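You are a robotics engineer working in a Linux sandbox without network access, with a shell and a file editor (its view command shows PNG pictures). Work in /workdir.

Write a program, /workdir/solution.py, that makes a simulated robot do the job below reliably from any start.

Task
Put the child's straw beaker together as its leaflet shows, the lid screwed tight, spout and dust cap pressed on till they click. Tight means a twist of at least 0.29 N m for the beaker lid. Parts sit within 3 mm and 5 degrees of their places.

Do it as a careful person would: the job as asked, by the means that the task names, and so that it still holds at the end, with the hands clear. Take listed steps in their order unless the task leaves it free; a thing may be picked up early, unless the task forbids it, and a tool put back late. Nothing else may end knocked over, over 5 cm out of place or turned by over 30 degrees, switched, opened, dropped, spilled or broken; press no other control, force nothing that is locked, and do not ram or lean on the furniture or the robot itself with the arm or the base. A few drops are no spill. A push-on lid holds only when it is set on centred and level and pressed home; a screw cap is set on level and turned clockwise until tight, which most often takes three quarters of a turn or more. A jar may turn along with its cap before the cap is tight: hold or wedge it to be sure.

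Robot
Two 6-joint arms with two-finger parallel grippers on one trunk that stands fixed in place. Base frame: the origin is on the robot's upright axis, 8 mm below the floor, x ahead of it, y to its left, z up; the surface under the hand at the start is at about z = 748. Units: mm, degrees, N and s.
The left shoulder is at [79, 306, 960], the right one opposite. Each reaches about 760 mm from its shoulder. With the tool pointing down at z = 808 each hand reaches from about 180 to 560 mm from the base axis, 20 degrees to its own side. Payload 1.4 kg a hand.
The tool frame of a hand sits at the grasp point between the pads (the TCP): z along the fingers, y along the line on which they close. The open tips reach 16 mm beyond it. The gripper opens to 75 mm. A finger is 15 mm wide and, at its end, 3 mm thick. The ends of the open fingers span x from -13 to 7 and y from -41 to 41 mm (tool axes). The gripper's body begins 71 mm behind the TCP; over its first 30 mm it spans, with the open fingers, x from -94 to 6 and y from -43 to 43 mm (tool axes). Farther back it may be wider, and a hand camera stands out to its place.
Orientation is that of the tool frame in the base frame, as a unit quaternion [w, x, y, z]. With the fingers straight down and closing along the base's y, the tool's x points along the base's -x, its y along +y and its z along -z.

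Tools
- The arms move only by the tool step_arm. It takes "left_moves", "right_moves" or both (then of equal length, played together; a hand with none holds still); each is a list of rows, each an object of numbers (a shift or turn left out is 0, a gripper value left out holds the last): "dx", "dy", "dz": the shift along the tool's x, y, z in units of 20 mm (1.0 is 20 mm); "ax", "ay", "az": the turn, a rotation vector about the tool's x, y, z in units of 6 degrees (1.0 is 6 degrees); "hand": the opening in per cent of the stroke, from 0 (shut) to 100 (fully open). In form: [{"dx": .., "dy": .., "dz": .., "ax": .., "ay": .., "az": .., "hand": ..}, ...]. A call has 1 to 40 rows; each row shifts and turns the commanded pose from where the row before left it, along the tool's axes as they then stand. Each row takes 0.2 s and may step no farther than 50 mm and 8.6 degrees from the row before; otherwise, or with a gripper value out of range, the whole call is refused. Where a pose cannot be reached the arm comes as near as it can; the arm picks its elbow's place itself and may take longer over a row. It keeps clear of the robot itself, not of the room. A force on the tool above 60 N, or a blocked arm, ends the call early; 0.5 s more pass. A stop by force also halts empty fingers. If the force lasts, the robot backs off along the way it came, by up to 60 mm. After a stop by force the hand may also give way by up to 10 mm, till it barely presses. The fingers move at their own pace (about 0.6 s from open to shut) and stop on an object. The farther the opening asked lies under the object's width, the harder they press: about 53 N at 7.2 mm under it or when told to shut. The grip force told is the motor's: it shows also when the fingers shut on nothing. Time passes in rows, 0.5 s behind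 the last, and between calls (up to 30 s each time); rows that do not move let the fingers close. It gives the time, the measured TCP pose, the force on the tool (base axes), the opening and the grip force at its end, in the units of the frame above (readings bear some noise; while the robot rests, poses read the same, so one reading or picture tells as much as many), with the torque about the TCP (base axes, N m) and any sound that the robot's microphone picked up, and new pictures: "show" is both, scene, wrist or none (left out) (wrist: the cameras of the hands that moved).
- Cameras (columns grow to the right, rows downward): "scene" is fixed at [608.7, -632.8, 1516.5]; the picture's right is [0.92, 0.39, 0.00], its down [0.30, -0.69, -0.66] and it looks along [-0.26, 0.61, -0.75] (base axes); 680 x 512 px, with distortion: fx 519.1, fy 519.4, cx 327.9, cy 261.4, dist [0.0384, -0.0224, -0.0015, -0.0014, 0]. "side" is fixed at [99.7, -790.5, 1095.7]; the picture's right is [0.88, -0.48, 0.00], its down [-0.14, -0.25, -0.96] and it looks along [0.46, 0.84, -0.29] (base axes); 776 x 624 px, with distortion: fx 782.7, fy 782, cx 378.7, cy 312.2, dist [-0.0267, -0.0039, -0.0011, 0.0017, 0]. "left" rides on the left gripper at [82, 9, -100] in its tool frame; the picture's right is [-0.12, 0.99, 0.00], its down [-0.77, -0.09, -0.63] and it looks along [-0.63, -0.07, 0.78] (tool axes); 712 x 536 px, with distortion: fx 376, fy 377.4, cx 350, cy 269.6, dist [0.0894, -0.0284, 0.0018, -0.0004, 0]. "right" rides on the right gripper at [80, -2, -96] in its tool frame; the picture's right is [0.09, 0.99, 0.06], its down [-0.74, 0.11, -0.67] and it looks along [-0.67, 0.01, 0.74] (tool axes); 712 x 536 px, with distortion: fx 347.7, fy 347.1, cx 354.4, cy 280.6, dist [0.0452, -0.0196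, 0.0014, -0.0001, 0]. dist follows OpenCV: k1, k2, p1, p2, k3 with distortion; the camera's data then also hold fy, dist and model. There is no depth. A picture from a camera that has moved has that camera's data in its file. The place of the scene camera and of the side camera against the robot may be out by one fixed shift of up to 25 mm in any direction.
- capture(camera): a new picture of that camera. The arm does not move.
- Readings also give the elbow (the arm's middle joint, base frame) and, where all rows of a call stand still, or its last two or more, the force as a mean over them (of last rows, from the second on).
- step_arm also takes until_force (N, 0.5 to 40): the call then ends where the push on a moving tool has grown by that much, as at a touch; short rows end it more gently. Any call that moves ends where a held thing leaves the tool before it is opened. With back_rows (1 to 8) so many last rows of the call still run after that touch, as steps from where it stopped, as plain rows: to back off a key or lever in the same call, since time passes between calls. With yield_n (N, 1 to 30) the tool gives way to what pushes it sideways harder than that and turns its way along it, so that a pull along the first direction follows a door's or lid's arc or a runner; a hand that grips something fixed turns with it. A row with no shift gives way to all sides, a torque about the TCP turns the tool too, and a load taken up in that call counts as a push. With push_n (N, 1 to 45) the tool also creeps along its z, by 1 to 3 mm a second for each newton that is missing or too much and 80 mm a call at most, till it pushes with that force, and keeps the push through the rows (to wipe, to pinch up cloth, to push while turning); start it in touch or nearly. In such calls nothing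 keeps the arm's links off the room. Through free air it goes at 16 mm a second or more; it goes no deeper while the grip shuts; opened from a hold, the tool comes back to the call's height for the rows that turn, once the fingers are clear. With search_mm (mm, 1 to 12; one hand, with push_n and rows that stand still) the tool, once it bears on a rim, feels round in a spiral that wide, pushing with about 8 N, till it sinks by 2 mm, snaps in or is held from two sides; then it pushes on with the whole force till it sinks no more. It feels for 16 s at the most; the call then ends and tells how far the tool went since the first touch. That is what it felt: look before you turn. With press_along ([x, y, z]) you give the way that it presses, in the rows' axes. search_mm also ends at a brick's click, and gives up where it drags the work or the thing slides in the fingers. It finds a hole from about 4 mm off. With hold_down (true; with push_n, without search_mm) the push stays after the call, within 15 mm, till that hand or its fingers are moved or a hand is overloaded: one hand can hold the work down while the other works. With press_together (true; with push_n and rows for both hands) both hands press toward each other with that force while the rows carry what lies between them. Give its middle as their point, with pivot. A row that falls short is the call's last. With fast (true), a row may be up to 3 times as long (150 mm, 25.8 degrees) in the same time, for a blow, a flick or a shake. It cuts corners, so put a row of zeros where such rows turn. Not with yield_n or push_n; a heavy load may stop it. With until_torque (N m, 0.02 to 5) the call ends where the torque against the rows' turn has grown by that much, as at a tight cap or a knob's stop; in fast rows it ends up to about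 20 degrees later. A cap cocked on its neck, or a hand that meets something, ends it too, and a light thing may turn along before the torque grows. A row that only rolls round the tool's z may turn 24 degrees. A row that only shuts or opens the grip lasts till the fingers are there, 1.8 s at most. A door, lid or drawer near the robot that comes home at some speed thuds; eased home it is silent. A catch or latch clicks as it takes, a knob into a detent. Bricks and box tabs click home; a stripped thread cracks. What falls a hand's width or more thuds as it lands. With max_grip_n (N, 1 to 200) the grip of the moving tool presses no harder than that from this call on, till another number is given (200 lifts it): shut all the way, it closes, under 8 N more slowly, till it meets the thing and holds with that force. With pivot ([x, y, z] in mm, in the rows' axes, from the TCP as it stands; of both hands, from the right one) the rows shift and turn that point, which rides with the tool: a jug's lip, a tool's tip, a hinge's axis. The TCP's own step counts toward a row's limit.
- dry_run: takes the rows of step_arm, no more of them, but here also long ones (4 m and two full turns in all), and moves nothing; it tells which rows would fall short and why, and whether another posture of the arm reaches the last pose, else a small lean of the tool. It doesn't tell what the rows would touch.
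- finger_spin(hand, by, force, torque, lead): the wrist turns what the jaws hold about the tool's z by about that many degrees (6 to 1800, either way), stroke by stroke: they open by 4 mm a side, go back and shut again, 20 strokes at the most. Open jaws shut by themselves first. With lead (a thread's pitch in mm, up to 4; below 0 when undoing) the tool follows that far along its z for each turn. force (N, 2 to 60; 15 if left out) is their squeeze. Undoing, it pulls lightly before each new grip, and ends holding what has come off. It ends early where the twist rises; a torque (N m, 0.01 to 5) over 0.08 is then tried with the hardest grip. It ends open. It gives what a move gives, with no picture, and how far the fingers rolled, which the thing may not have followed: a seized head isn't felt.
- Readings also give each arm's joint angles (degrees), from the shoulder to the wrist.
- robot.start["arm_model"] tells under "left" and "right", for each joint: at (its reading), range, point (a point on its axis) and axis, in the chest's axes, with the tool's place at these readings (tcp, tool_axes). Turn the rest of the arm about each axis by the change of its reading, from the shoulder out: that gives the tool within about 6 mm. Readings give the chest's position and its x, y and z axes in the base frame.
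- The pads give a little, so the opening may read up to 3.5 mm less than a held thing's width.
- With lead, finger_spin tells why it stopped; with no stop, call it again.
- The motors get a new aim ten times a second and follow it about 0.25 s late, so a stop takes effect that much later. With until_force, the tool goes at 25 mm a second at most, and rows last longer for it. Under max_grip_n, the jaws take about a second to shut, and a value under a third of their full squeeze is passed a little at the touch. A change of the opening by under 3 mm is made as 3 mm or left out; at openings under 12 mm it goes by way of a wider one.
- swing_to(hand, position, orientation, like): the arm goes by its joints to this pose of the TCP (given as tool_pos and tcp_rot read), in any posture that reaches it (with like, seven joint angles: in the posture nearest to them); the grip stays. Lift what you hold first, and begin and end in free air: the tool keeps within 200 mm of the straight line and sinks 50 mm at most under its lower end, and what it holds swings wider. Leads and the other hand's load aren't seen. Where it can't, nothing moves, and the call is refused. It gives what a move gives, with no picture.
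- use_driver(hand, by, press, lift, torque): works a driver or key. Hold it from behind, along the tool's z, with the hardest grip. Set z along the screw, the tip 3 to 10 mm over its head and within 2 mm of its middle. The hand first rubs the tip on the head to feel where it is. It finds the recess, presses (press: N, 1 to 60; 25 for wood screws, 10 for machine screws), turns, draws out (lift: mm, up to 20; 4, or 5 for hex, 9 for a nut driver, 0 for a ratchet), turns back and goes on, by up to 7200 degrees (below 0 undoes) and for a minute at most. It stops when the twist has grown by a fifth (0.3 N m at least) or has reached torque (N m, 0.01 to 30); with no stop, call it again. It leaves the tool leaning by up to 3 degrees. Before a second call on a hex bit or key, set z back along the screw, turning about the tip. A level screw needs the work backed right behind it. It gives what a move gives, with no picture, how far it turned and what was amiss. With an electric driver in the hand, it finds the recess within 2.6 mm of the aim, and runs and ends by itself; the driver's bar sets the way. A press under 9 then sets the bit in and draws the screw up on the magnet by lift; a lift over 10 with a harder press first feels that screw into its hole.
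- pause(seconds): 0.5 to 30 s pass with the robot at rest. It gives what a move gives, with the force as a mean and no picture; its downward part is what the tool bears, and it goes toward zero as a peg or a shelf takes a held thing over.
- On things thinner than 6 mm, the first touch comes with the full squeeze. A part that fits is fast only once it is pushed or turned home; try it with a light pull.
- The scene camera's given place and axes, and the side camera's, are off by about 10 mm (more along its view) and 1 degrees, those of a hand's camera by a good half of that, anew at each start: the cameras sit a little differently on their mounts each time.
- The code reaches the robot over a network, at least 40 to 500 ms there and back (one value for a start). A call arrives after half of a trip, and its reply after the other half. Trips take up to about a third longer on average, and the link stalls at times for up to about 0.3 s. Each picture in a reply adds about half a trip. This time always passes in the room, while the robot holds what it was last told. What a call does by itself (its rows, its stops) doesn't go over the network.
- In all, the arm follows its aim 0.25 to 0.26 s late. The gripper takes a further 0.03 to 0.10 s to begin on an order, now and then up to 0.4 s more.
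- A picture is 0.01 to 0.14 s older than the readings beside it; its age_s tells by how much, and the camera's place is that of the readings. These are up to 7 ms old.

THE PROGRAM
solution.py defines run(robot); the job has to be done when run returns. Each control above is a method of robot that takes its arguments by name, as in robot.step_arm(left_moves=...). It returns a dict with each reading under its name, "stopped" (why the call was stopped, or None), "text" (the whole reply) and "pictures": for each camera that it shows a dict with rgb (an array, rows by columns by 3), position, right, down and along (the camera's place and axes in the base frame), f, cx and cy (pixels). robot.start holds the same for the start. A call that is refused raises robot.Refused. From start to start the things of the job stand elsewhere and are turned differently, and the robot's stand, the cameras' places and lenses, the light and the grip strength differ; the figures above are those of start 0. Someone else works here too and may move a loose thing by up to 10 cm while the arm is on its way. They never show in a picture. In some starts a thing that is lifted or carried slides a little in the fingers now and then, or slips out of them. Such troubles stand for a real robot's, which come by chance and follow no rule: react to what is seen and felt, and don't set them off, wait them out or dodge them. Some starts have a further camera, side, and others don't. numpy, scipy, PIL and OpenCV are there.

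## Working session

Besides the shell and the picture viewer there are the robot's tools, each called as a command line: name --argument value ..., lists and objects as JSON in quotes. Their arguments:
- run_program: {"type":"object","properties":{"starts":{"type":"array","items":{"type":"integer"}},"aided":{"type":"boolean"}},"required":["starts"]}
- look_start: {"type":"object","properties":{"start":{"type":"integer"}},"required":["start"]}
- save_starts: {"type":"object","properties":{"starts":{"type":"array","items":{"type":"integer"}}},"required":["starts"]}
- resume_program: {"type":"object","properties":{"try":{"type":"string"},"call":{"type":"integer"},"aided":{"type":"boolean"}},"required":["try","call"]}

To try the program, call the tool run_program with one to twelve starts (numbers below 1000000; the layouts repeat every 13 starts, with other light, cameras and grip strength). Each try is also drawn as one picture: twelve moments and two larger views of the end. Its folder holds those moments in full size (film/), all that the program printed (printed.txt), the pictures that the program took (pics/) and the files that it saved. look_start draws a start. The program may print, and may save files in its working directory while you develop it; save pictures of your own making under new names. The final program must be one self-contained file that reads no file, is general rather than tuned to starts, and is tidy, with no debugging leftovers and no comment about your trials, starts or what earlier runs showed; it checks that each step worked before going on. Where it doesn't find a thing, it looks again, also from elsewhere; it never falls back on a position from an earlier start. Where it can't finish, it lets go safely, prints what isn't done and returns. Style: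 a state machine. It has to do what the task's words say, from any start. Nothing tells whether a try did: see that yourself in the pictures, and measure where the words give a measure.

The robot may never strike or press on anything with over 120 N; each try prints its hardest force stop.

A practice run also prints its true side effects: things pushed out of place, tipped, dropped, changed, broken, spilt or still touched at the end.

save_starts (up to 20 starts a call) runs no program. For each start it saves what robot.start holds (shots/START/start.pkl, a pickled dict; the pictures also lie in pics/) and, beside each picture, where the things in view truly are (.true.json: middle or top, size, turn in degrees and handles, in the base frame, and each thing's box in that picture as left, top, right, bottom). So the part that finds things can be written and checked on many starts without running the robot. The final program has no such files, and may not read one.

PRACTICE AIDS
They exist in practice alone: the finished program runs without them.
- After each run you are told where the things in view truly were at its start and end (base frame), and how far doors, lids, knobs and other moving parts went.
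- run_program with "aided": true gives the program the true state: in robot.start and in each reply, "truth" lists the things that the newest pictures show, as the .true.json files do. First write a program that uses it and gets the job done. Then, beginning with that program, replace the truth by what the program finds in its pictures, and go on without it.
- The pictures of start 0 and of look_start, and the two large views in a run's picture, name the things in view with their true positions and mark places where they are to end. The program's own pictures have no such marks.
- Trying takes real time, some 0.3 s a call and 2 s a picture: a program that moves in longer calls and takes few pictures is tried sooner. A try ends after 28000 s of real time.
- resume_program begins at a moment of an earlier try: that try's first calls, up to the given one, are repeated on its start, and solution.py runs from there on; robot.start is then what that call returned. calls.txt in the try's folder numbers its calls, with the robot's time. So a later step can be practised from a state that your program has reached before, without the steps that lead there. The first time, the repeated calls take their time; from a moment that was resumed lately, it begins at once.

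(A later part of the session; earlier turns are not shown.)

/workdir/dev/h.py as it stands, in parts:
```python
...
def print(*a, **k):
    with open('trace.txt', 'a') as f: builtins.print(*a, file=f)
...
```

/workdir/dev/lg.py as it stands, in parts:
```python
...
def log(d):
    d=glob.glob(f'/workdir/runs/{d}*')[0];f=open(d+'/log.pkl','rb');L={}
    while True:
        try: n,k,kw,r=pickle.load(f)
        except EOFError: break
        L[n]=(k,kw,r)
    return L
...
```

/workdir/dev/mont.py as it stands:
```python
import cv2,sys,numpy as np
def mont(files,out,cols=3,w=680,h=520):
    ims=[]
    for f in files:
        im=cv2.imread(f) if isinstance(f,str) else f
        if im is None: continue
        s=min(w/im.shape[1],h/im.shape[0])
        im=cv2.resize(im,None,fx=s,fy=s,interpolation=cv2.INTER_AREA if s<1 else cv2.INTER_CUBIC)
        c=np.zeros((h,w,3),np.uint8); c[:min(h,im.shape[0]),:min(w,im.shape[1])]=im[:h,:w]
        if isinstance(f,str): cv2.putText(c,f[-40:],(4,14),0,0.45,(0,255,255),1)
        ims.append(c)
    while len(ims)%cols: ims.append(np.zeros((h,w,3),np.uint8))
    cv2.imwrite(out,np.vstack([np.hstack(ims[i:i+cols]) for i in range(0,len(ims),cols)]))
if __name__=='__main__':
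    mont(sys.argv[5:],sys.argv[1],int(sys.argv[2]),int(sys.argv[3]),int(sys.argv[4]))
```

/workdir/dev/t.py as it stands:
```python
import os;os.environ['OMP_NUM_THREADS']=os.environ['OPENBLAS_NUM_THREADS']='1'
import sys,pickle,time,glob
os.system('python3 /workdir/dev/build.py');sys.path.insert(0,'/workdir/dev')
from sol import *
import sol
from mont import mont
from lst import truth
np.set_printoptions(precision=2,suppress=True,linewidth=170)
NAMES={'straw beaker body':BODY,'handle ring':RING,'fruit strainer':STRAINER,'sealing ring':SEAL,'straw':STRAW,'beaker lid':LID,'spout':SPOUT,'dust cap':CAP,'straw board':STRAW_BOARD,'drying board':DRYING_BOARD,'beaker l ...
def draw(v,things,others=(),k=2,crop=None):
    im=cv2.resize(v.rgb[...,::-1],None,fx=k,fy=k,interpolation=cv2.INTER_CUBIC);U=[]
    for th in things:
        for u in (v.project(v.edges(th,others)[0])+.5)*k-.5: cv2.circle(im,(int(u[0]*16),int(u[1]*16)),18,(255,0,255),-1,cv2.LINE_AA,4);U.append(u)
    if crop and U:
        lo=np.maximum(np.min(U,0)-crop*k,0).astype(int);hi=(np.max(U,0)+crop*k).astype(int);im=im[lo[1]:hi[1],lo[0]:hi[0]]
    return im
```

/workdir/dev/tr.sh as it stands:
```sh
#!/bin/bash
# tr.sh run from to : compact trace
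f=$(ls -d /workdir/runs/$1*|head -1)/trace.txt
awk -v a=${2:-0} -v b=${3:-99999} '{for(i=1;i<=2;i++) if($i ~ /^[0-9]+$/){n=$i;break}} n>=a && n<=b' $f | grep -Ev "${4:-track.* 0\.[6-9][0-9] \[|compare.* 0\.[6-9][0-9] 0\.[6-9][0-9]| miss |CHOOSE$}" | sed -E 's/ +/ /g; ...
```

```bash
cd /workdir; dev/tr.sh 027_start6 100
```

```text
 101 rel [1.6 -2.7 9.4] [-0.8 0.8]; 104 rel [-0.2 1.4 -3.9] [0.2 -0.7];
== 109 CHECK; 111 seated [-0.3 0.2 0.2] [-0.2 0.4];
== 111 PICK fruit strainer left cost 9 pitch 0 open 74 [2. 39. 94. 47. -2. -13.]; 120 grasp [1.5 -0.5 1.2 0.4 0.4 -0.1]; 121 width 46.1 47.87;
== 124 SET_ON; 129 compare fruit strainer 0.58 0.68 ; 129 rel [-0.3 0.9 16.5] [0.6 -0.6]; 133 rel [0.3 -1.7 8.2] [-0.6 1.3]; 136 rel [-1.4 1.7 -3.3] [0.6 -0.2];
== 141 CHECK; 143 seated [6.5 -12.6 36.7] [9.8 -18.3];
SETBACK 143 CHECK (1): the fruit strainer doesn't sit in its place;
== 143 REFIT;
== 143 PICK fruit strainer right cost 11 pitch 10 open 74 [32. 35. 84. 63. 11. 84.]; 151 grasp [-0.4 -0.9 0.9 0.2 0.1 -0.1]; 152 width 47.2 47.87;
== 154 SET_ON; 160 rel [0.9 -1.4 20.6] [-0.4 -0.2]; 164 rel [2. 0.8 7.4] [-0.8 -0.4]; 167 rel [-1. -0.9 -5.3] [1.2 0.8];
== 172 CHECK; 174 seated [0.3 0.1 -0.6] [1. 0.4];
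== 174 PICK sealing ring left cost 8 pitch 0 open 74 [-23. 47. 87. 47. -2. 0.]; 181 grasp [1.1 -0.5 -1. 0.3 0. -0.1]; 182 width 47.5 48.06;
== 184 SET_ON; 189 rel [-0.1 2.4 20.8] [0.2 -0.6]; 196 rel [1.4 -1.3 7.5] [-0.7 0.7]; 199 rel [-0.2 0.8 -3.8] [0.2 -0.5];
== 203 CHECK; 205 track body 0.59 [-0.2 0.9 -0.7 -0.1 0.4 2.4]; 205 seated [-0.1 0.6 0.2] [0.8 0.1];
== 205 PICK lid right cost 13 pitch 0 open 75 [2. 52. 79. 49. -0. 1.]; 211 track lid 0.04 [0.6 0.2 -0.8 -1.1 1.2 0. ];
SETBACK 211 PICK (3): the lid isn't seen where it should be;
== 211 RECOVER;
== 218 SURVEY; found body 0.74 (([346.7, -10.7, 738.6]), 0); found lid 0.8 (([508.8, -256.1, 746.6]), 1); found spout 0.77 (([523.2, -369. , 758.3]), 90); found dust cap 0.59 (([349.3, -366.8, 746.2]), 0); found straw 0.73 (([487.9, -383.4, 746.5]), 0);
== 272 PICK lid right cost 13 pitch 0 open 75 [6. 65. 55. 61. -0. -0.]; 280 grasp [0.7 0.9 -0.7 -0.2 0. -0. ]; 281 width 58.5 59.19;
== 283 SET_ON; 289 rel [-1.2 -2. 17.3] [0.2 0.5]; 294 rel [1.7 1.6 8.7] [-0.9 -0.6]; 297 rel [-1.8 -0.4 -4. ] [0.6 0.7];
== 302 CHECK; 304 seated [0.2 0.6 4.6] [0.5 0.6];
== 304 SCREW; 313 width 58.7 59.19; 321 compare lid 0.68 ; 321 seated [0.4 0.2 4.1] [-0. 0.4]; 323 width 58.7 59.19; 331 compare lid 0.67 ; 331 seated [0.3 0.2 2.7] [-0. 0.4]; 335 width 58.5 59.19; 343 compare lid 0.68 ; 343 seated [1. 0.3 1. ] [0.3 0.4];
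== 344 TIGHTEN; 351 grasp [0.2 0.3 -0.2 0. -0. -0. ]; 352 width 58.0 59.19; 357 track body 0.46 [-0.2 -0.2 -0.3 -0.1 0.6 -0. ]; 357 track body 0.45 [-0.2 -0.2 -0.3 -0.1 0.9 -0.1];
SETBACK 357 TIGHTEN (4): the body isn't seen in the fingers;
== 357 RECOVER; 361 track body 0.58 [-0.4 0.4 0. 0.4 0.1 -1.7];
== 361 SURVEY; found spout 0.78 (([523.4, -369. , 757.7]), 88); found dust cap 0.63 (([349.3, -366.6, 746.3]), 0); found straw 0.67 (([488.3, -383. , 746.5]), 0);
== 390 PUT_DOWN; 392 track body 0.52 [-0.1 0. -0.1 -0. 0.1 -1.3];
== 398 TIGHTEN; 409 grasp [-0.1 -0.5 -0.1 0.2 -0.1 -0.1]; 410 width 58.7 59.19; 416 track body 0.54 [0. 0.1 0.3 0.2 1.3 -0.3]; 421 width 56.7 59.19; 424 twists [0.0, 0.08, 0.47, 0.85]; 431 track body 0.56 [-0.1 -0.1 -0.3 -0.1 -0.9 0.2];
== 431 PUT_DOWN;
== 440 PICK straw right cost 28 pitch 10 open 41 [-12. 41. 76. 53. -2. 12.]; 449 grasp [-0.2 -0.1 0.9 0. 0. -0. ]; 450 width 13.9 14.9;
== 452 SET_ON; 457 rel [-0.6 -2.9 18. ] [-0.1 0.6]; 464 rel [1.4 1.1 7.8] [-1. -0.3]; 467 rel [-0.9 0.3 -5. ] [0.8 0.2];
== 472 CHECK; 474 seated [-0.2 0.3 1.5] [0.1 -0.1];
== 474 PICK spout right cost 78 pitch 60 open 50 [7. 70. 53. 65. -27. -63.]; 481 grasp [-0.1 1. 1. -0.2 -0.2 -0.4]; 482 width 22.5 23.64;
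== 484 SET_ON; 490 track body 0.26 [0.2 -1.7 -1.2 -0.5 -0.2 -0.5]; 490 rel [0.4 -2.5 21.7] [-0.5 0.5]; 495 track body 0.50 [-1.1 -0.6 -1.1 -0.5 -0.1 -0.1]; 495 rel [1.9 -0.4 8.9] [-1.6 -0.1]; 498 track body 0.52 [0.6 -2.2 0.1 -0.8 0.1 -0. ]; 498 rel [-2. -0.4 -5.3] [0.6 -0. ];
== 503 CHECK; 505 seated [0.2 -0.4 1.9] [-0.5 1.4];
== 505 PRESS; 515 width 9.5 None; 516 push 12 [0.1 -0.1 11.1] [-1.1 -0.5 43. ] 9.5; ! 517 {'heard': 'snap'}; 517 push 20 [0.2 1.4 18.5] [-1.5 -0.5 41. ] 9.5; 523 compare spout 0.60 ; 523 seated [0.4 -0.6 2.1] [0. 0.2];
== 523 PICK dust cap right cost 3 pitch 10 open 70 [-15. 22. 126. 24. -6. 39.]; 528 track dust cap 0.55 [1.5 -0.1 -0.3 -0.6 0.1 -0. ]; 531 grasp [0.7 -0.4 -0.5 -0. 0.1 0.2]; 532 width 41.3 43.7; 534 track dust cap 0.46 [1.3 -1. -0.7 0.4 -0.2 -0. ]; 534 track dust cap 0.46 [1.3 -1. -0.7 0.4 -0.2 -0. ];
SETBACK 534 PICK (6): the dust cap isn't seen in the fingers;END 534 cpu=280 ["the dust cap isn't fitted"];
```

```bash
cd /workdir && cat src/c_vision.py
```

```text
# ------------------------------------------------------------------------------------------------
# Vision
# ------------------------------------------------------------------------------------------------

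OPPONENT = np.array([[.33, .34, .33], [.8, -.8, 0], [-.4, -.4, .8]], np.float32).T
# Hue and its tolerance in degrees, then least and most chroma, in the plane of log R/G, log B/G.
HUES = {"yellow": (279, 22, .45, 9), "green": (218, 30, .3, 9), "blue": (142, 35, .32, 9),
        "pale blue": (136, 50, .07, .42), "red": (353, 32, .45, 9)}


def ramp(values, middle, width):
    return np.clip((values - middle) / width + 0.5, 0, 1)


def sample(image, pixels, cell=1):
    """An image's values at rows of pixels; the image is cell times coarser than they are."""
    spots = ((pixels + 0.5) / cell - 0.5).clip(-9, 9999).astype(np.float32)
    return cv2.remap(image, spots, None, cv2.INTER_LINEAR)


class View:
    """A picture, freed of lens distortion, and the pose of its camera.

    white is the colour that the camera gives to white things. A hand's camera comes with the
    arm's calibration and posture; hands are the hands as they stood.
    """

    def __init__(self, picture, white, hands=(), calibration=None, posture=None):
        self.focal = np.array([picture["f"], picture.get("fy", picture["f"])])
        self.centre = np.array([picture["cx"], picture["cy"]])
        self.size = np.array(picture["rgb"].shape[1::-1])
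        lens = np.r_[np.c_[np.diag(self.focal), self.centre], [Z]]
        source, _ = cv2.initUndistortRectifyMap(lens, np.array(picture.get("dist", [0.0] * 5)),
                                                None, lens, self.size, cv2.CV_32FC2)
        self.rgb = cv2.remap(picture["rgb"], source, None, cv2.INTER_CUBIC,
                             borderMode=cv2.BORDER_REPLICATE)
        self.valid = ((source > 3) & (source < self.size - 4)).all(2).astype(np.uint8)
        self.white, self.hands = white, list(hands)
        self.calibration, self.posture = calibration, posture
        self.pose = self.told = camera_pose(picture)
        self.maps = {}
        self.reset()

    @property
    def eye(self):
        return self.pose[:3, 3]

    def reset(self):
        self.pose = self.calibration.camera(*self.posture)[0] if self.calibration else self.told

    def expect(self, problem):
        if self.calibration:
            pose, slopes, scatter = self.calibration.camera(*self.posture)
            problem.add(offset(pose, self.pose), {self: np.eye(6), self.calibration: -slopes},
                        scatter if self.calibration in problem.unknowns else leeway(2, 0.3))
        else:
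            problem.add(offset(self.told, self.pose), {self: np.eye(6)}, leeway(16, 0.9))

    def nudge(self, step):
        self.pose = nudged(self.pose, step)

    @property
    def tool(self):
        """The pose of the tool that carries the camera."""
        return self.pose @ inv(self.calibration.mount)

    def project(self, points):
        local = (points - self.eye) @ self.pose[:3, :3]
        return local[..., :2] / np.maximum(local[..., 2:], 1e-3) * self.focal + self.centre

    def across(self, normals):
        """The directions that the normals of edges have in the picture."""
        return unit(normals @ self.pose[:3, :2])

    def shows(self, points, others=()):
        """Which points lie in the picture, with neither a hand nor one of the others in front."""
        pixels = self.project(points)
        shown = ((pixels > 3) & (pixels < self.size - 4)).all(1)
        shown[shown] = self.valid[tuple(pixels[shown, ::-1].astype(int).T)]
        if self.calibration and self.hands:
            self.hands[0].pose = self.tool
        for thing in self.hands + list(others):
            shown[shown] = ~thing.hides(self.eye, points[shown])
        return shown

    def edges(self, thing, others):
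        points, normals, outline = thing.edges(self.eye)
        shown = self.shows(points, [other for other in others if other is not thing])
        return points[shown], normals[shown], outline[shown]

    def coarse(self, cell):
        small = cv2.resize(self.rgb, None, fx=1 / cell, fy=1 / cell, interpolation=cv2.INTER_AREA)
        return cv2.GaussianBlur(small.astype(np.float32), (0, 0), 0.7)

    def tint(self, colour):
        """How well each cell of two pixels has this colour."""
        if colour not in self.maps:
            rgb = self.coarse(2) / self.white
            rgb = rgb / np.percentile(rgb, 92) + 0.04
            hue = np.log(rgb[..., 0] / rgb[..., 1]) + 1j * np.log(rgb[..., 2] / rgb[..., 1])
            if colour in HUES:
                angle, tolerance, least, most = HUES[colour]
                away = np.abs(np.angle(hue * np.exp(-1j * angle * DEG))) / DEG
                tint = (ramp(away, tolerance, -12) * ramp(np.abs(hue), least, least / 2)
                        * ramp(np.abs(hue), most, -0.2) * ramp(rgb.max(2), 0.22, 0.1))
            elif colour == "white":
                tint = ramp(np.abs(hue), 0.1, -0.08) * ramp(rgb.mean(2), 0.5, 0.2)
            elif colour == "dark":
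                tint = ramp(rgb.mean(2), 0.4, -0.3)
            else:
                tint = ramp(rgb[..., 0], 0.75, 0.7)
            self.maps[colour] = tint.astype(np.float32)
        return self.maps[colour]

    def grain(self, cell):
        """The direction of the edge in each cell, as harmonics of its angle."""
        if cell not in self.maps:
            image = self.coarse(cell) @ OPPONENT
            slope = (cv2.Sobel(image, -1, 1, 0) + 1j * cv2.Sobel(image, -1, 0, 1)) / 8
            power = (np.abs(slope) ** 2).sum(2)
            double = (slope ** 2).sum(2) / (power + 1e-6)
            around = cv2.dilate(power, np.ones((5, 5)))
            strength = power / (0.7 * power + 0.3 * around + (0.015 * (image[..., 0] + 30)) ** 2)
            grain = (harmonics(double) * strength[..., None]).astype(np.float32)
            self.maps[cell] = 1.3 * cv2.GaussianBlur(grain, (0, 0), 0.9)
        return self.maps[cell]

    def match(self, thing, shifts, step, others):
        """The summed evidence for the thing at each shift, and the number of points asked."""
        points, normals, outline = self.edges(thing, others)
        count = len(points)
        if count < 12:
            return np.zeros(len(shifts)), 0
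        few = np.linspace(0, count - 1, min(count, 70)).astype(int)
        pixels = self.project(points[few] + shifts[:, None])
        across, outline = self.across(normals[few]), outline[few]
        blur = step * self.focal[0] / norm(thing.middle - self.eye)
        cell = 2 ** int(np.clip(np.round(np.log2(blur / 2)), 1, 3))
        wanted = harmonics((across @ [1, 1j]) ** 2) / 2
        score = dot(sample(self.grain(cell), pixels, cell), wanted).mean(1)
        if thing.model.colour != "any" and outline.any():
            inside, outside = (sample(self.tint(thing.model.colour),
                                      pixels[:, outline] + way * cell * across[outline], 2).mean(1)
                               for way in (-1.2, 1.5))
            score += 0.5 * inside - 0.3 * outside - 0.3
        return score * count, count

    def contrast(self, pixels, across, ticks):
        """How fast the colour changes at each tick of a line across each pixel."""
        lines = pixels[:, None] + ticks[:, None] * across[:, None]
        along = across[:, None, ::-1] * [1.2, -1.2]
        strips = np.mean([sample(self.rgb, (lines + k * along).clip(0, self.size - 1))
                          for k in (-1, 0, 1)], 0, np.float32)
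        strips = cv2.GaussianBlur(strips, (7, 1), 1.2) @ OPPONENT
        return norm(np.gradient(strips, 0.5, axis=1), axis=2) / (strips[..., 0] + 30)

    @cached_property
    def noise(self):
        pixels = grid(span(0.4, 0.05), span(0.4, 0.05)) * self.size + self.centre
        return 2.5 * np.median(self.contrast(pixels, circle(len(pixels))[:, :2], span(5, 0.5)))

    def probe(self, pixels, across, reach, colour, outline):
        """How far across each pixel the likeliest edge lies, and how clear it is.

        On a thing's outline, an edge is the likelier the more surely its colour ends there.
        """
        ticks = span(np.ceil(2.5 * reach) + 2, 0.5)
        contrast = self.contrast(pixels, across, ticks)
        before, here, after, ticks = (contrast[:, 1:-3], contrast[:, 2:-2], contrast[:, 3:-1],
                                      ticks[2:-2])
        peaks = np.maximum(here - self.noise, 0) * ((here >= before) & (here > after))
        merit = peaks / (peaks + 0.05) * np.exp(-0.3 * (ticks / reach) ** 2)
        if colour != "any":
            inside, outside = (sample(self.tint(colour), pixels[:, None] + (ticks[:, None] + way)
                                      * across[:, None], 2) for way in (-2.5, 2.5))
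            merit[outline] *= ((0.15 + inside) * (1 - 0.7 * outside))[outline]
        best = np.arange(len(pixels)), merit.argmax(1)
        refined = ticks + 0.25 * ((before - after) / (before - 2 * here + after - 1e-9)).clip(-1, 1)
        return refined[best], peaks[best] / (peaks[best] + 0.012)


def harmonics(double):
    return np.stack([double.real, double.imag, (double ** 2).real, (double ** 2).imag], -1)


class Sighting:
    """The edges that a view shows within reach (pixels) of where those of a thing should be."""

    def __init__(self, view, thing, others, reach):
        self.view, self.thing = view, thing
        points, normals, outline = view.edges(thing, others)
        self.points, self.count = thing.local(points), len(points)
        self.planes, self.clarity, self.coloured = normals, np.zeros(0), 1.0
        if self.count == 0:
            return
        pixels, across = view.project(points), view.across(normals)
        found, self.clarity = view.probe(pixels, across, reach, thing.model.colour, outline)
        depth = (points - view.eye) @ view.pose[:3, 2:3]
        self.planes = np.c_[across * view.focal, dot(across, view.centre - pixels) - found] / depth
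        if thing.model.rests and outline.any():
            inside = (pixels - 3 * across)[None, outline]
            self.coloured = sample(view.tint(thing.model.colour), inside, 2).mean()

    def misses(self):
        """The edge points, by how many pixels each misses its edge, and the slopes of that."""
        points = place(self.thing.pose, self.points * self.thing.scale)
        slopes = self.planes @ self.view.pose[:3, :3].T
        return points, dot(slopes, self.view.eye - points), slopes

    @property
    def hits(self):
        near = np.exp(-0.5 * (self.misses()[1] / 0.9) ** 2)
        return self.clarity @ near * min(1.0, 0.4 + self.coloured)

    def add_to(self, problem, reach):
        points, miss, slopes = self.misses()

        def moving(pose):
            return np.c_[slopes, np.cross(points - pose[:3, 3], slopes)]

        thing = self.thing
        blocks = {self.view: -moving(self.view.pose), thing: moving(thing.pose),
                  thing.table: np.c_[0 * miss, dot(slopes, points - thing.pose[:3, 3])]}
        if thing.carrier:
            blocks[thing.carrier] = moving(thing.carrier.pose)
        doubt = (1 + (miss / (0.6 * reach)) ** 2) / np.sqrt(self.clarity + 1e-9)
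        problem.add(miss, blocks, max(1.0, 0.5 * reach) * doubt)


def quality(sightings):
    """The share of the edges that were found in their places."""
    return sum(s.hits for s in sightings) / (sum(s.count for s in sightings) + 10)


def adjust(sightings, unknowns, reach):
    """Moves the unknowns by one step toward agreement with the sightings."""
    problem = Problem(unknowns)
    for unknown in unknowns:
        unknown.expect(problem)
    for sighting in sightings:
        sighting.add_to(problem, reach)
    for unknown, step in problem.solve().items():
        unknown.nudge(step)
    return problem


def fit(views, things, unknowns, others, reaches=(4, 3, 2, 1.5, 1, 1)):
    """Fits the unknowns to the edges of the things, taking ever nearer ones."""
    for reach in reaches:
        sightings = [Sighting(view, thing, others, reach) for view in views for thing in things]
        adjust(sightings, unknowns, 2 * reach)
        adjust(sightings, unknowns, reach)
    return sightings


def scan(views, thing, poses, shifts, step, others):
    """Tries a thing at each pose with each shift; gives (score, pose) for each, best first."""
    results = []
    for pose in poses:
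        thing.move(pose)
        sums, counts = zip(*[view.match(thing, shifts, step, others) for view in views])
        scores = sum(sums) / (sum(counts) + 20)
        results.append((scores.max(), shift(shifts[scores.argmax()]) @ pose))
    return sorted(results, key=lambda result: -result[0])


def best_fit(views, thing, poses, spread, others):
    """Fits a thing from each pose, leaves it where it fits best and gives the quality."""
    results = []
    for pose in poses:
        thing.assume(pose, spread)
        sightings = fit(views, [thing] + thing.load, [thing], others)
        results.append((quality(sightings), thing.pose))
    merit, pose = max(results, key=lambda result: result[0])
    thing.assume(pose, spread)
    return merit
```

```bash
cd /workdir && dev/tr.sh 027_start8 60
```

```text
 63 grasp [-0.6 0.5 -0.1 -0.1 -0.2 0.2]; 64 width 44.5 45.6;
== 66 PUT_DOWN;
== 74 PICK handle ring left cost 5 pitch 10 open 75 [4. 56. 61. 62. -4. 67.]; 81 grasp [-0.5 -1.5 -0.3 0.1 -0.1 -0.2]; 82 width 56.8 57.32;
== 84 SET_ON; 89 rel [-3.5 2.3 65.6] [1.1 -0.7]; 93 rel [2.3 -1.4 5.1] [-0.6 -0.1]; 96 rel [-0.4 0.5 -4.1] [-0.1 -0.4];
== 101 CHECK; 103 seated [-0.1 0.8 0.5] [-0.2 -0.8];
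== 103 PICK fruit strainer right cost 11 pitch 0 open 71 [-2. 60. 52. 64. -1. 86.]; 122 grasp [-1.2 0.7 0.6 0.1 0. 0.1]; 123 width 42.8 44.85;
== 125 SET_ON; 131 rel [1.7 -1.4 20.9] [0.3 -0.2]; 138 rel [0.7 2.4 9.3] [-0.6 -1. ]; 141 rel [-0.5 -0.4 -5.7] [0.7 0.3];
== 146 CHECK; 148 seated [-0.6 0.5 -0.3] [0.2 0.1];
== 148 PICK sealing ring left cost 8 pitch 0 open 71 [-11. 33. 109. 40. -0. -2.]; 157 grasp [-1.7 -0.1 -0.3 0.2 0. -0. ]; 158 width 43.0 45.04;
== 160 SET_ON; 167 rel [-0.8 1. 20.5] [-1.5 1.8]; 172 rel [2.1 -1.9 6.2] [-0.9 0.4]; 184 rel [1.8 -0.6 5.4] [-0.8 0.5]; 187 rel [0.2 -0.6 -5.5] [0.3 -0.9];
== 191 CHECK; 193 seated [-0.6 0.4 -0. ] [1.1 -1. ];
== 193 PICK lid right cost 39 pitch 30 open 75 [25. 59. 63. 23. 1. -1.]; 205 grasp [0.2 -0.3 -1.4 0.2 0.3 0.2]; 206 width 53.8 55.46;
== 208 SET_ON; 213 rel [2.8 0.7 16.5] [1. 1.6]; 218 rel [0.1 1.7 6.8] [-0.7 -0.8]; 221 rel [-2.1 -0.9 -4.1] [0.5 0.7];
== 226 CHECK; 228 seated [0.3 -0. 5.9] [0.7 0.5];
== 228 SCREW; 236 width 53.5 55.46; 244 track body 0.45 [-2.6 0. 0.7 0.2 0. -1. ];
SETBACK 244 SCREW (4): the body isn't seen where it should be;
== 244 RECOVER;
== 252 SURVEY; found body 0.72 (([365.4, 36.1, 749.8]), 0); found spout 0.8 (([387.7, -264.3, 762.2]), 90); found dust cap 0.57 (([320.8, 395.1, 758.1]), 0); found straw 0.72 (([609. , -236.3, 758.3]), 0);
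== 306 SCREW; 314 width 53.0 55.46; 322 compare lid 0.70 ; 322 seated [0.8 -0.4 2.7] [0.5 -0.1]; 325 width 53.0 55.46; 333 compare lid 0.73 ; 333 seated [0.1 -0.1 1.9] [0.1 0.1]; 335 width 53.0 55.46; 343 compare lid 0.72 ; 343 seated [0.4 -0.6 0.6] [0.2 -0.2];
== 344 TIGHTEN; 350 grasp [0.8 -1.6 -0. 0.3 -0.2 -0.2]; 351 width 54.0 55.46; 363 width 53.2 55.46; 367 twists [0.0, 0.28, 0.35, 0.63, 0.79]; 376 track body 0.58 [3.4 -0.2 1. -0.3 -0.7 1.3];
== 376 PUT_DOWN;
== 385 PICK straw right cost 34 pitch 20 open 40 [7. 59. 41. 55. -1. -1.]; 392 grasp [-0.4 1.4 1. -0.1 -0.1 -0.1]; 393 width 13.0 13.96;
== 395 PUT_DOWN; ! 400 {'heard': 'thud'}; 404 track straw 0.05 [3.2 -1.4 1.7 1. -0.3 -0.1];
SETBACK 404 PUT_DOWN (4): the straw isn't seen where it should be;
== 404 RECOVER;
== 408 SURVEY; found body 0.74 (([371.1, 32.3, 751.3]), 1); found spout 0.81 (([387.6, -264.2, 762.2]), 90); found dust cap 0.59 (([321. , 395. , 758.1]), 0); found straw 0.87 (([497.2, 148.1, 755.2]), 88);
== 462 PICK straw right cost 111 pitch 70 open 24 [29. 66. 56. 39. 16. 100.]; 471 grasp [-0.6 -0.1 0.8 -0.1 -0. 0.1]; 472 width 12.8 13.96;
== 474 SET_ON; 480 track straw 0.58 [2. 1. 0.7 -1.7 -1.1 -0. ]; 481 track body 0.00 [-12. -12. -3. 0. 0. 0.]; 481 rel [6.5 -7.2 27.1] [-1.5 3.4]; 485 track straw 0.57 [0.2 -0.3 -0.4 0.8 -0.2 0. ]; 486 track body 0.00 [-12. -12. -3. 0. 0. 0.]; 486 rel [0.9 0.6 7.6] [0.2 1.6]; 491 track straw 0.58 [0.1 -0.3 -0.5 1.4 -0.2 -0. ]; 492 track body 0.00 [-12. -12. -3. 0. 0. 0.]; 492 rel [0.8 -2. 7.1] [-0.4 1. ]; 494 track straw 0.58 [-0.1 -0.8 -0.6 1.2 -0.1 -0. ]; 495 track body 0.00 [-12. -12. -3. 0. 0. 0.]; 495 rel [0.3 -2.4 1.8] [0. 0.4]; 497 track straw 0.58 [-0.2 -0.7 -0.6 1.3 0. -0. ]; 498 track body 0.00 [-12. -12. -3. 0. 0. 0.]; 498 rel [1.3 -3.8 2. ] [0.3 0.6]; 500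 track straw 0.59 [-0.1 -1. -0.7 1.2 -0. 0. ]; 501 track body 0.00 [-12. -12. -3. 0. 0. 0.]; 501 rel [1.2 -5.3 11.3] [-0.1 1.5]; 507 track straw 0.58 [0.1 -0.9 -0.6 1.2 -0.1 -0. ]; 508 track body 0.00 [-12. -12. -3. 0. 0. 0.]; 508 rel [0.3 -0.4 8.3] [-0.2 1.2]; 522 track straw 0.59 [0.2 -0.7 -0.5 0.9 -0.2 -0. ]; 523 track body 0.00 [-12. -12. -3. 0. 0. 0.]; 523 rel [0.6 -2.2 6.6] [-0.2 0.8]; 528 track body 0.00 [-12. -12. -3. 0. 0. 0.]; 528 rel [0.3 -1.6 8.6] [-0.2 1.1]; 531 track body 0.00 [-12. -12. -3. 0. 0. 0.]; 531 rel [0.2 -2. 2.1] [0.5 0.4]; 533 track straw 0.58 [-0.2 -0.6 -0.4 0.8 0.1 -0. ]; 534 track body 0.00 [-12. -12. -3. 0. 0. 0.]; 534 rel [0.9 -3.4 1.9] [0.6 0.4]; 536 track straw 0.58 [-0.2 -0.8 -0.5 0.8 0.1 0. ]; 537 track body 0.00 [-12. -12. -3. 0. 0. 0.]; 537 rel [1. -4. 9.5] [0.3 1.1]; 543 track straw 0.58 [-0. -1.1 -0.7 1.1 -0.1 0. ]; 544 track body 0.00 [-12. -12. -3. 0. 0. 0.]; 544 rel [-0.3 -1.9 10.1] [0.1 1. ]; 546 track straw 0.59 [-0.1 -0.6 -0.4 0.5 0. 0. ]; 547 track body 0.00 [-12. -12. -3. 0. 0. 0.]; 547 rel [1.8 -0.9 9.6] [-0.5 1.3]; 549 track straw 0.59 [0. -0.4 -0.3 0.5 -0.1 -0. ]; 550 track body 0.00 [-12. -12. -3. 0. 0. 0.]; 550 rel [0.4 -1.1 8.3] [-0.2 0.9]; 552 track straw 0.57 [-0.5 -0.6 -0.5 0.9 0.2 -0. ]; 553 track body 0.00 [-12. -12. -3. 0. 0. 0.]; 553 rel [0.1 -0.4 2.6] [0.9 -0.2]; 555 track straw 0.56 [-0.3 -1.1 -1.2 1.9 0.1 -0. ]; 556 track body 0.00 [-12. -12. -3. 0. 0. 0.]; 556 rel [1. -2.4 3.1] [1.3 -0.1]; 558 track straw 0.58 [-0.1 -0.8 -0.7 0.8 -0. 0. ]; 559 track body 0.00 [-12. -12. -3. 0. 0. 0.]; 559 rel [1.9 -5.8 11.6] [0.9 0.9]; 562 track straw 0.53 [-6.5 3.5 -0.6 3.1 -0. 0.1]; 563 track body 0.00 [-12. -12. -3. 0. 0. 0.]; 563 rel [4.4 3.2 11.2] [-0.8 1.2]; 566 track straw 0.55 [-0.1 -1.2 -1.4 6.9 -0.4 0.1]; 567 track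 body 0.00 [-12. -12. -3. 0. 0. 0.]; 567 compare straw 0.45 0.77 ;
SETBACK 567 SET_ON (4): the isn't seen where it should be;
== 567 RECOVER;
== 575 SURVEY; found body 0.76 (([372.9, 33.5, 751.2]), 0); found spout 0.79 (([387.4, -264. , 762.6]), 91); found dust cap 0.59 (([321.3, 395.1, 758.3]), 0);
== 604 SET_ON; 610 track straw 0.59 [0.3 -0.5 -0.7 1.5 -0.4 0. ]; 611 track body 0.00 [-12. -12. -3. 0. 0. 0.]; 611 compare straw 0.57 0.76 ; 611 rel [-0.5 -0.7 23.7] [3. 0.6]; 618 track straw 0.59 [-0.2 -0.5 -0.7 1.6 -0.1 0. ]; 619 track body 0.00 [-12. -12. -3. 0. 0. 0.]; 619 rel [0.8 -0.7 8.6] [1.7 0.6]; 621 track straw 0.57 [0. -0.2 -0.5 1.1 -0.4 -0. ]; 622 track body 0.00 [-12. -12. -3. 0. 0. 0.]; 622 rel [1.5 -1.1 8. ] [-0.2 1.3]; 624 track straw 0.58 [-0.1 -0.4 -0.3 0.4 0. -0. ]; 625 track body 0.00 [-12. -12. -3. 0. 0. 0.]; 625 rel [1.4 0. 1.2] [-0.9 1.5]; 627 track straw 0.56 [-0.2 -0.5 -0.4 0.6 0.1 -0. ]; 628 track body 0.00 [-12. -12. -3. 0. 0. 0.]; 628 rel [1.5 0.4 1.3] [-2. 3.5]; 631 track body 0.00 [-12. -12. -3. 0. 0. 0.]; 631 rel [4.7 -5.5 13.1] [-1.5 3. ]; 636 track straw 0.50 [0.7 3.1 -1.5 6.7 -1.2 -0.1]; 637 track body 0.00 [-12. -12. -3. 0. 0. 0.]; 637 rel [0.4 -0.9 8.4] [-0.5 0.9]; 639 track straw 0.55 [-0.3 -1.4 -1.9 3.7 -0.7 -0.1]; 640 track body 0.00 [-12. -12. -3. 0. 0. 0.]; 640 compare straw 0.45 0.77 ;
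SETBACK 640 SET_ON (4): the isn't seen where it should be;END 640 cpu=300 ["the straw isn't fitted"];
```

```bash
cd /workdir && dev/tr.sh 027_start9 60
```

```text
 64 grasp [-0.1 1.5 1.2 0.1 0. 0. ]; 65 width 50.2 51.46;
== 67 PUT_DOWN;
== 76 PICK handle ring left cost 22 pitch 10 open 75 [24. 58. 58. 60. -1. 19.]; 83 grasp [-0.1 -0.2 -0.1 0.1 -0.1 0. ]; 84 width 64.2 64.69;
== 87 SET_ON; 94 rel [-1.1 1. 71.1] [-0. -0.3]; 101 rel [4.8 1.3 8.9] [-1.1 -0.5]; 104 rel [-2.8 0.9 -5. ] [1.4 -0.4];
== 109 CHECK; 111 seated [-0.5 -0.2 0.5] [-0.1 -0.2];
== 111 PICK fruit strainer right cost 13 pitch 10 open 75 [8. 51. 73. 56. 12. 78.]; 122 grasp [-0.2 -1.8 0.7 0.2 0. 0.1]; 123 width 49.9 50.62; 125 track fruit strainer 0.58 [0.4 0. -0.9 0.8 -0.3 0. ];
== 125 SET_ON; 133 rel [0.3 0.1 20.1] [-0.1 -0.3]; 139 rel [0.1 0.1 4.8] [0.1 -0.8]; 142 rel [0.5 -1.7 -3.1] [0.1 0. ];
== 147 CHECK; 149 seated [0.8 -0.9 -0.1] [0.1 -0.6];
== 149 PICK sealing ring left cost 11 pitch 10 open 75 [3. 25. 130. 33. 8. 64.]; 159 grasp [-0.2 0.7 0.6 0.1 -0.1 0. ]; 160 width 49.4 50.83;
== 162 SET_ON; 169 rel [-5.4 1.2 19.4] [1.3 0.1]; 173 rel [3.2 -0.1 7.5] [-2.1 -0.4]; 176 rel [-1.2 0.1 -3.7] [0.5 -0.3];
== 180 CHECK; 182 seated [-0.6 -1.3 0.5] [0.9 0.7];
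== 182 PICK lid right cost 29 pitch 30 open 75 [29. 65. 56. 27. 3. -3.]; 191 grasp [0.4 -0.6 0.4 -0. 0. 0.4]; 192 width 60.5 62.59;
== 194 SET_ON; 200 rel [0.8 2.7 25.3] [-0.1 -0.6]; 204 rel [-1.2 1.5 8.5] [0.1 -0.8]; 207 rel [-1.2 -2. -4.4] [-0.1 0.5];
== 212 CHECK; 214 seated [0.7 0.2 6.1] [0.4 -0.4];
== 214 SCREW; 222 width 62.1 62.59; 230 compare lid 0.72 ; 230 seated [0.8 -0.2 3.8] [0.3 0. ]; 232 width 62.1 62.59; 240 compare lid 0.71 ; 240 seated [0.4 -0.4 2.3] [0.1 0. ]; 244 width 62.1 62.59; 252 compare lid 0.69 ; 252 seated [0.2 -0.5 0.9] [0. -0.];
== 253 TIGHTEN; 260 grasp [0.9 -0.1 -1.1 0. 0. -0.2]; 261 width 62.1 62.59; 270 width 59.0 62.59; 281 twists [0.0, 0.04, 0.05, 0.03, 0.02, 0.0, 0.04, 0.04, 0.07, 0.24, 0.49, 0.66]; 288 track body 0.59 [0.7 -0.4 0.8 -0.4 -1.2 -0.1];
== 288 PUT_DOWN;
== 297 PICK straw right cost 37 pitch 30 open 42 [8. 45. 78. 49. 32. 99.]; 306 grasp [-0.9 -1.2 0.6 0.2 -0. 0.1]; 307 width 14.9 15.75;
== 310 SET_ON; 315 track body 0.55 [-1.8 0.9 0.5 0.1 -0. 0.7]; 315 rel [0.8 2.6 19.8] [0. 1.1]; 321 track body 0.50 [-0.9 -1. -0.9 -0.1 0.9 2.2]; 321 rel [-2.3 -0.5 8.2] [0.3 -0.6]; 326 track body 0.52 [-1.8 -0.3 -0.2 -0.3 0.8 1.8]; 326 rel [-0.7 0.9 7.3] [0.5 -0.7]; 329 track body 0.51 [-1. -0.4 -0.4 -0.2 0.6 2.5]; 329 rel [0.3 -0.5 -2.6] [-0.1 0.1];
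== 334 CHECK; 336 seated [0.4 -0.7 1.7] [0. 0.3];
== 336 PICK spout right cost 65 pitch 70 open 43 [14. 59. 76. 61. -10. -28.]; 344 grasp [0.6 1.8 1. -0.4 0.4 -0.3]; 345 width 24.0 24.99;
== 347 SET_ON; 354 track body 0.51 [-1.1 0.5 -1.9 -0.3 0.4 -0.1]; 354 rel [-0.1 1.7 24.6] [0.5 -1. ]; 360 track body 0.56 [-1. 0.6 -0.2 -0.2 0.4 -0. ]; 360 rel [-0.4 1.2 8.5] [0.1 -0.4]; 362 track spout 0.58 [-0.7 7.3 3. 1.5 -0.4 -0. ]; 363 track body 0.38 [0.9 -0.2 -0.3 -0.8 -0.2 -0.1]; 363 compare spout 0.41 0.69 ;
SETBACK 363 SET_ON (5): the isn't seen where it should be;
== 363 RECOVER;
== 370 SURVEY; found body 0.76 (([309.3, 111.8, 740. ]), 1); found dust cap 0.59 (([291.9, 549.5, 748.3]), 0);
== 399 SET_ON; 404 track body 0.37 [0.7 -3.5 -1.1 -1.1 0. 0. ]; 404 rel [-0.9 1.4 22.2] [-0. -0.6]; 409 track body 0.49 [-0.8 -1.4 -0.1 -0.7 0.6 -0. ]; 409 rel [-0.8 0.2 7.3] [-1. 0.4]; 413 rel [-1. 1.7 8.8] [1.6 -2.1]; 416 track body 0.37 [1. 0.5 -0.2 -0.4 -0.4 0.1]; 416 compare spout 0.42 0.69 ;
SETBACK 416 SET_ON (5): the isn't seen where it should be;
== 416 RECOVER;
== 423 SURVEY; found body 0.75 (([309.3, 111.9, 740.1]), 1); found dust cap 0.61 (([292. , 549.6, 748.3]), 0);
== 452 SET_ON; 457 track body 0.47 [-0.3 -1.2 -1.5 -0.8 0.8 -0.1]; 457 rel [-0.5 -0.1 21.4] [0.2 -0.5]; 464 track body 0.50 [-0.7 -0. -0.1 -0.3 0.3 -0. ]; 464 rel [-1.7 0.6 8.2] [0.6 -0.8]; 467 track body 0.51 [-1.1 -0.7 0.1 -0.5 0.1 -1.3]; 467 rel [-0.7 1.6 8. ] [0.5 -0.7]; 470 track body 0.40 [0.5 -0.9 0.1 -0.6 -0.1 1. ]; 470 compare spout 0.44 0.71 ;
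SETBACK 470 SET_ON (5): the isn't seen where it should be;
== 470 RECOVER;
== 477 SURVEY; found body 0.77 (([309.2, 111.8, 739.9]), 0); found dust cap 0.61 (([292.1, 549.5, 748.4]), 0);
== 506 SET_ON; 511 track body 0.40 [1.9 -2.3 -1. -0.7 -0.1 0. ]; 511 rel [-1.3 0.2 22.3] [-0.4 -0.5]; 515 track spout 0.59 [0.2 0.2 0.1 -0.4 -0.7 -0. ]; 516 track body 0.40 [0. -0. -0.1 -0.1 -0. -0.3]; 516 rel [-0.4 0.8 8.4] [0.1 -0.6]; 518 track spout 0.57 [-0.7 6. 2.4 1.7 -0.4 0. ]; 519 track body 0.38 [1.4 -2.2 -0.4 -0.9 -0.5 -0. ]; 519 compare spout 0.43 0.69 ;
SETBACK 519 SET_ON (5): the isn't seen where it should be;END 519 cpu=269 ["the spout isn't fitted"];
```

```bash
cd /workdir && ls runs/027_start9/t35[3-9]* runs/027_start9/t36[0-3]*; python3 dev/mont.py /tmp/m.jpg 4 400 400 runs/027_start9/t359_tspo0.jpg runs/027_start9/t360_cspo0.jpg runs/027_start9/t360_cspo1.jpg runs/027_start9/t362_tspo0.jpg runs/027_start9/t363_cspo0.jpg runs/027_start9/t363_cspo1.jpg runs/027_start9/t416_cspo0.jpg runs/027_start9/t416_cspo1.jpg
```

```text
runs/027_start9/t353_tspo0.jpg
runs/027_start9/t354_cspo0.jpg
runs/027_start9/t354_cspo1.jpg
runs/027_start9/t354_tbod0.jpg
runs/027_start9/t359_tspo0.jpg
runs/027_start9/t360_cspo0.jpg
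runs/027_start9/t360_cspo1.jpg
runs/027_start9/t360_tbod0.jpg
runs/027_start9/t362_tspo0.jpg
runs/027_start9/t363_cspo0.jpg
runs/027_start9/t363_cspo1.jpg
runs/027_start9/t363_tbod0.jpg
```

View /tmp/m.jpg

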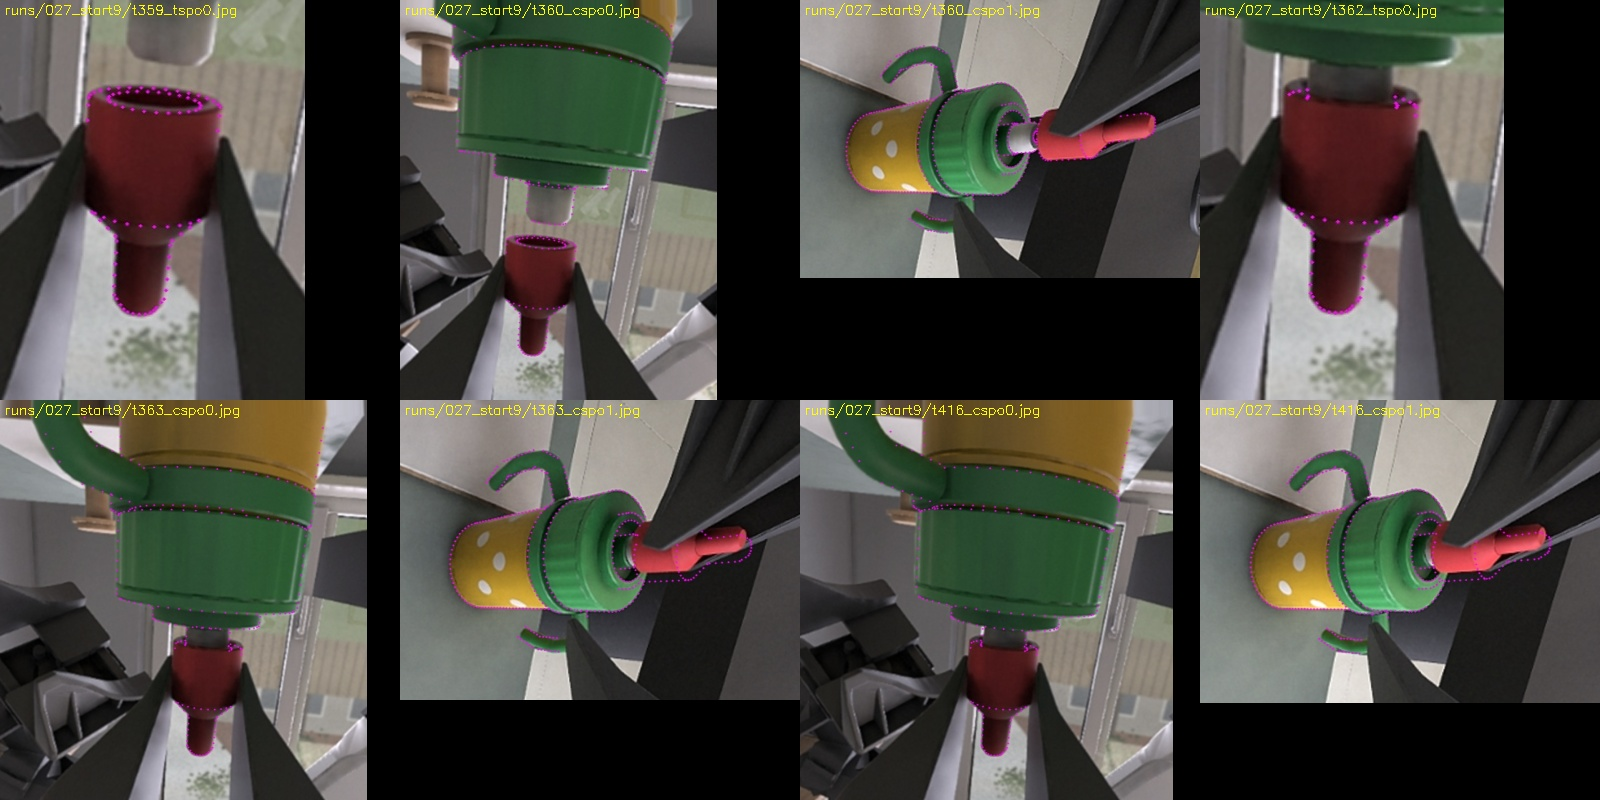

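```bash
cd /workdir && R=runs/027_start6; python3 dev/mont.py /tmp/m.jpg 4 400 400 $R/t136_cstr0.jpg $R/t136_cstr1.jpg $R/t143_cstr0.jpg $R/t143_cstr1.jpg $R/t357_tbod0.jpg $R/t534_tcap0.jpg $R/t523_cspo0.jpg runs/027_start8/t244_tbod0.jpg; cat > dev/x.py <<'EOF'
from lg import *
L=log('027_start6')
for n in range(134,143):
    k,kw,r=L[n]
    if k=='step_arm': print(n,len(kw['left_moves']),kw['left_moves'][0].get('hand'),r['left_tool_pos'],r['left_width'],r['left_ft_force'],r.get('heard'))
EOF
cd dev && python3 x.py
```

```text
134 10 None [350.4, -19.4, 893.9] 45.9 [1.0, 0.2, -0.2] None
137 16 None [349.3, -19.6, 891.7] 45.9 [-1.1, 2.9, 10.1] None
138 1 65.2 [352.7, -23.4, 874.2] 49.3 [0.3, 0.4, 2.0] None
139 1 70.53333333333333 [352.8, -22.6, 871.7] 53.3 [-0.2, 0.2, 1.3] None
140 1 80.13333333333334 [352.4, -22.2, 867.2] 60.3 [-0.4, 1.2, 0.2] None
141 12 None [353.6, -21.4, 910.2] 60.3 [0.4, -0.2, 1.3] None
```

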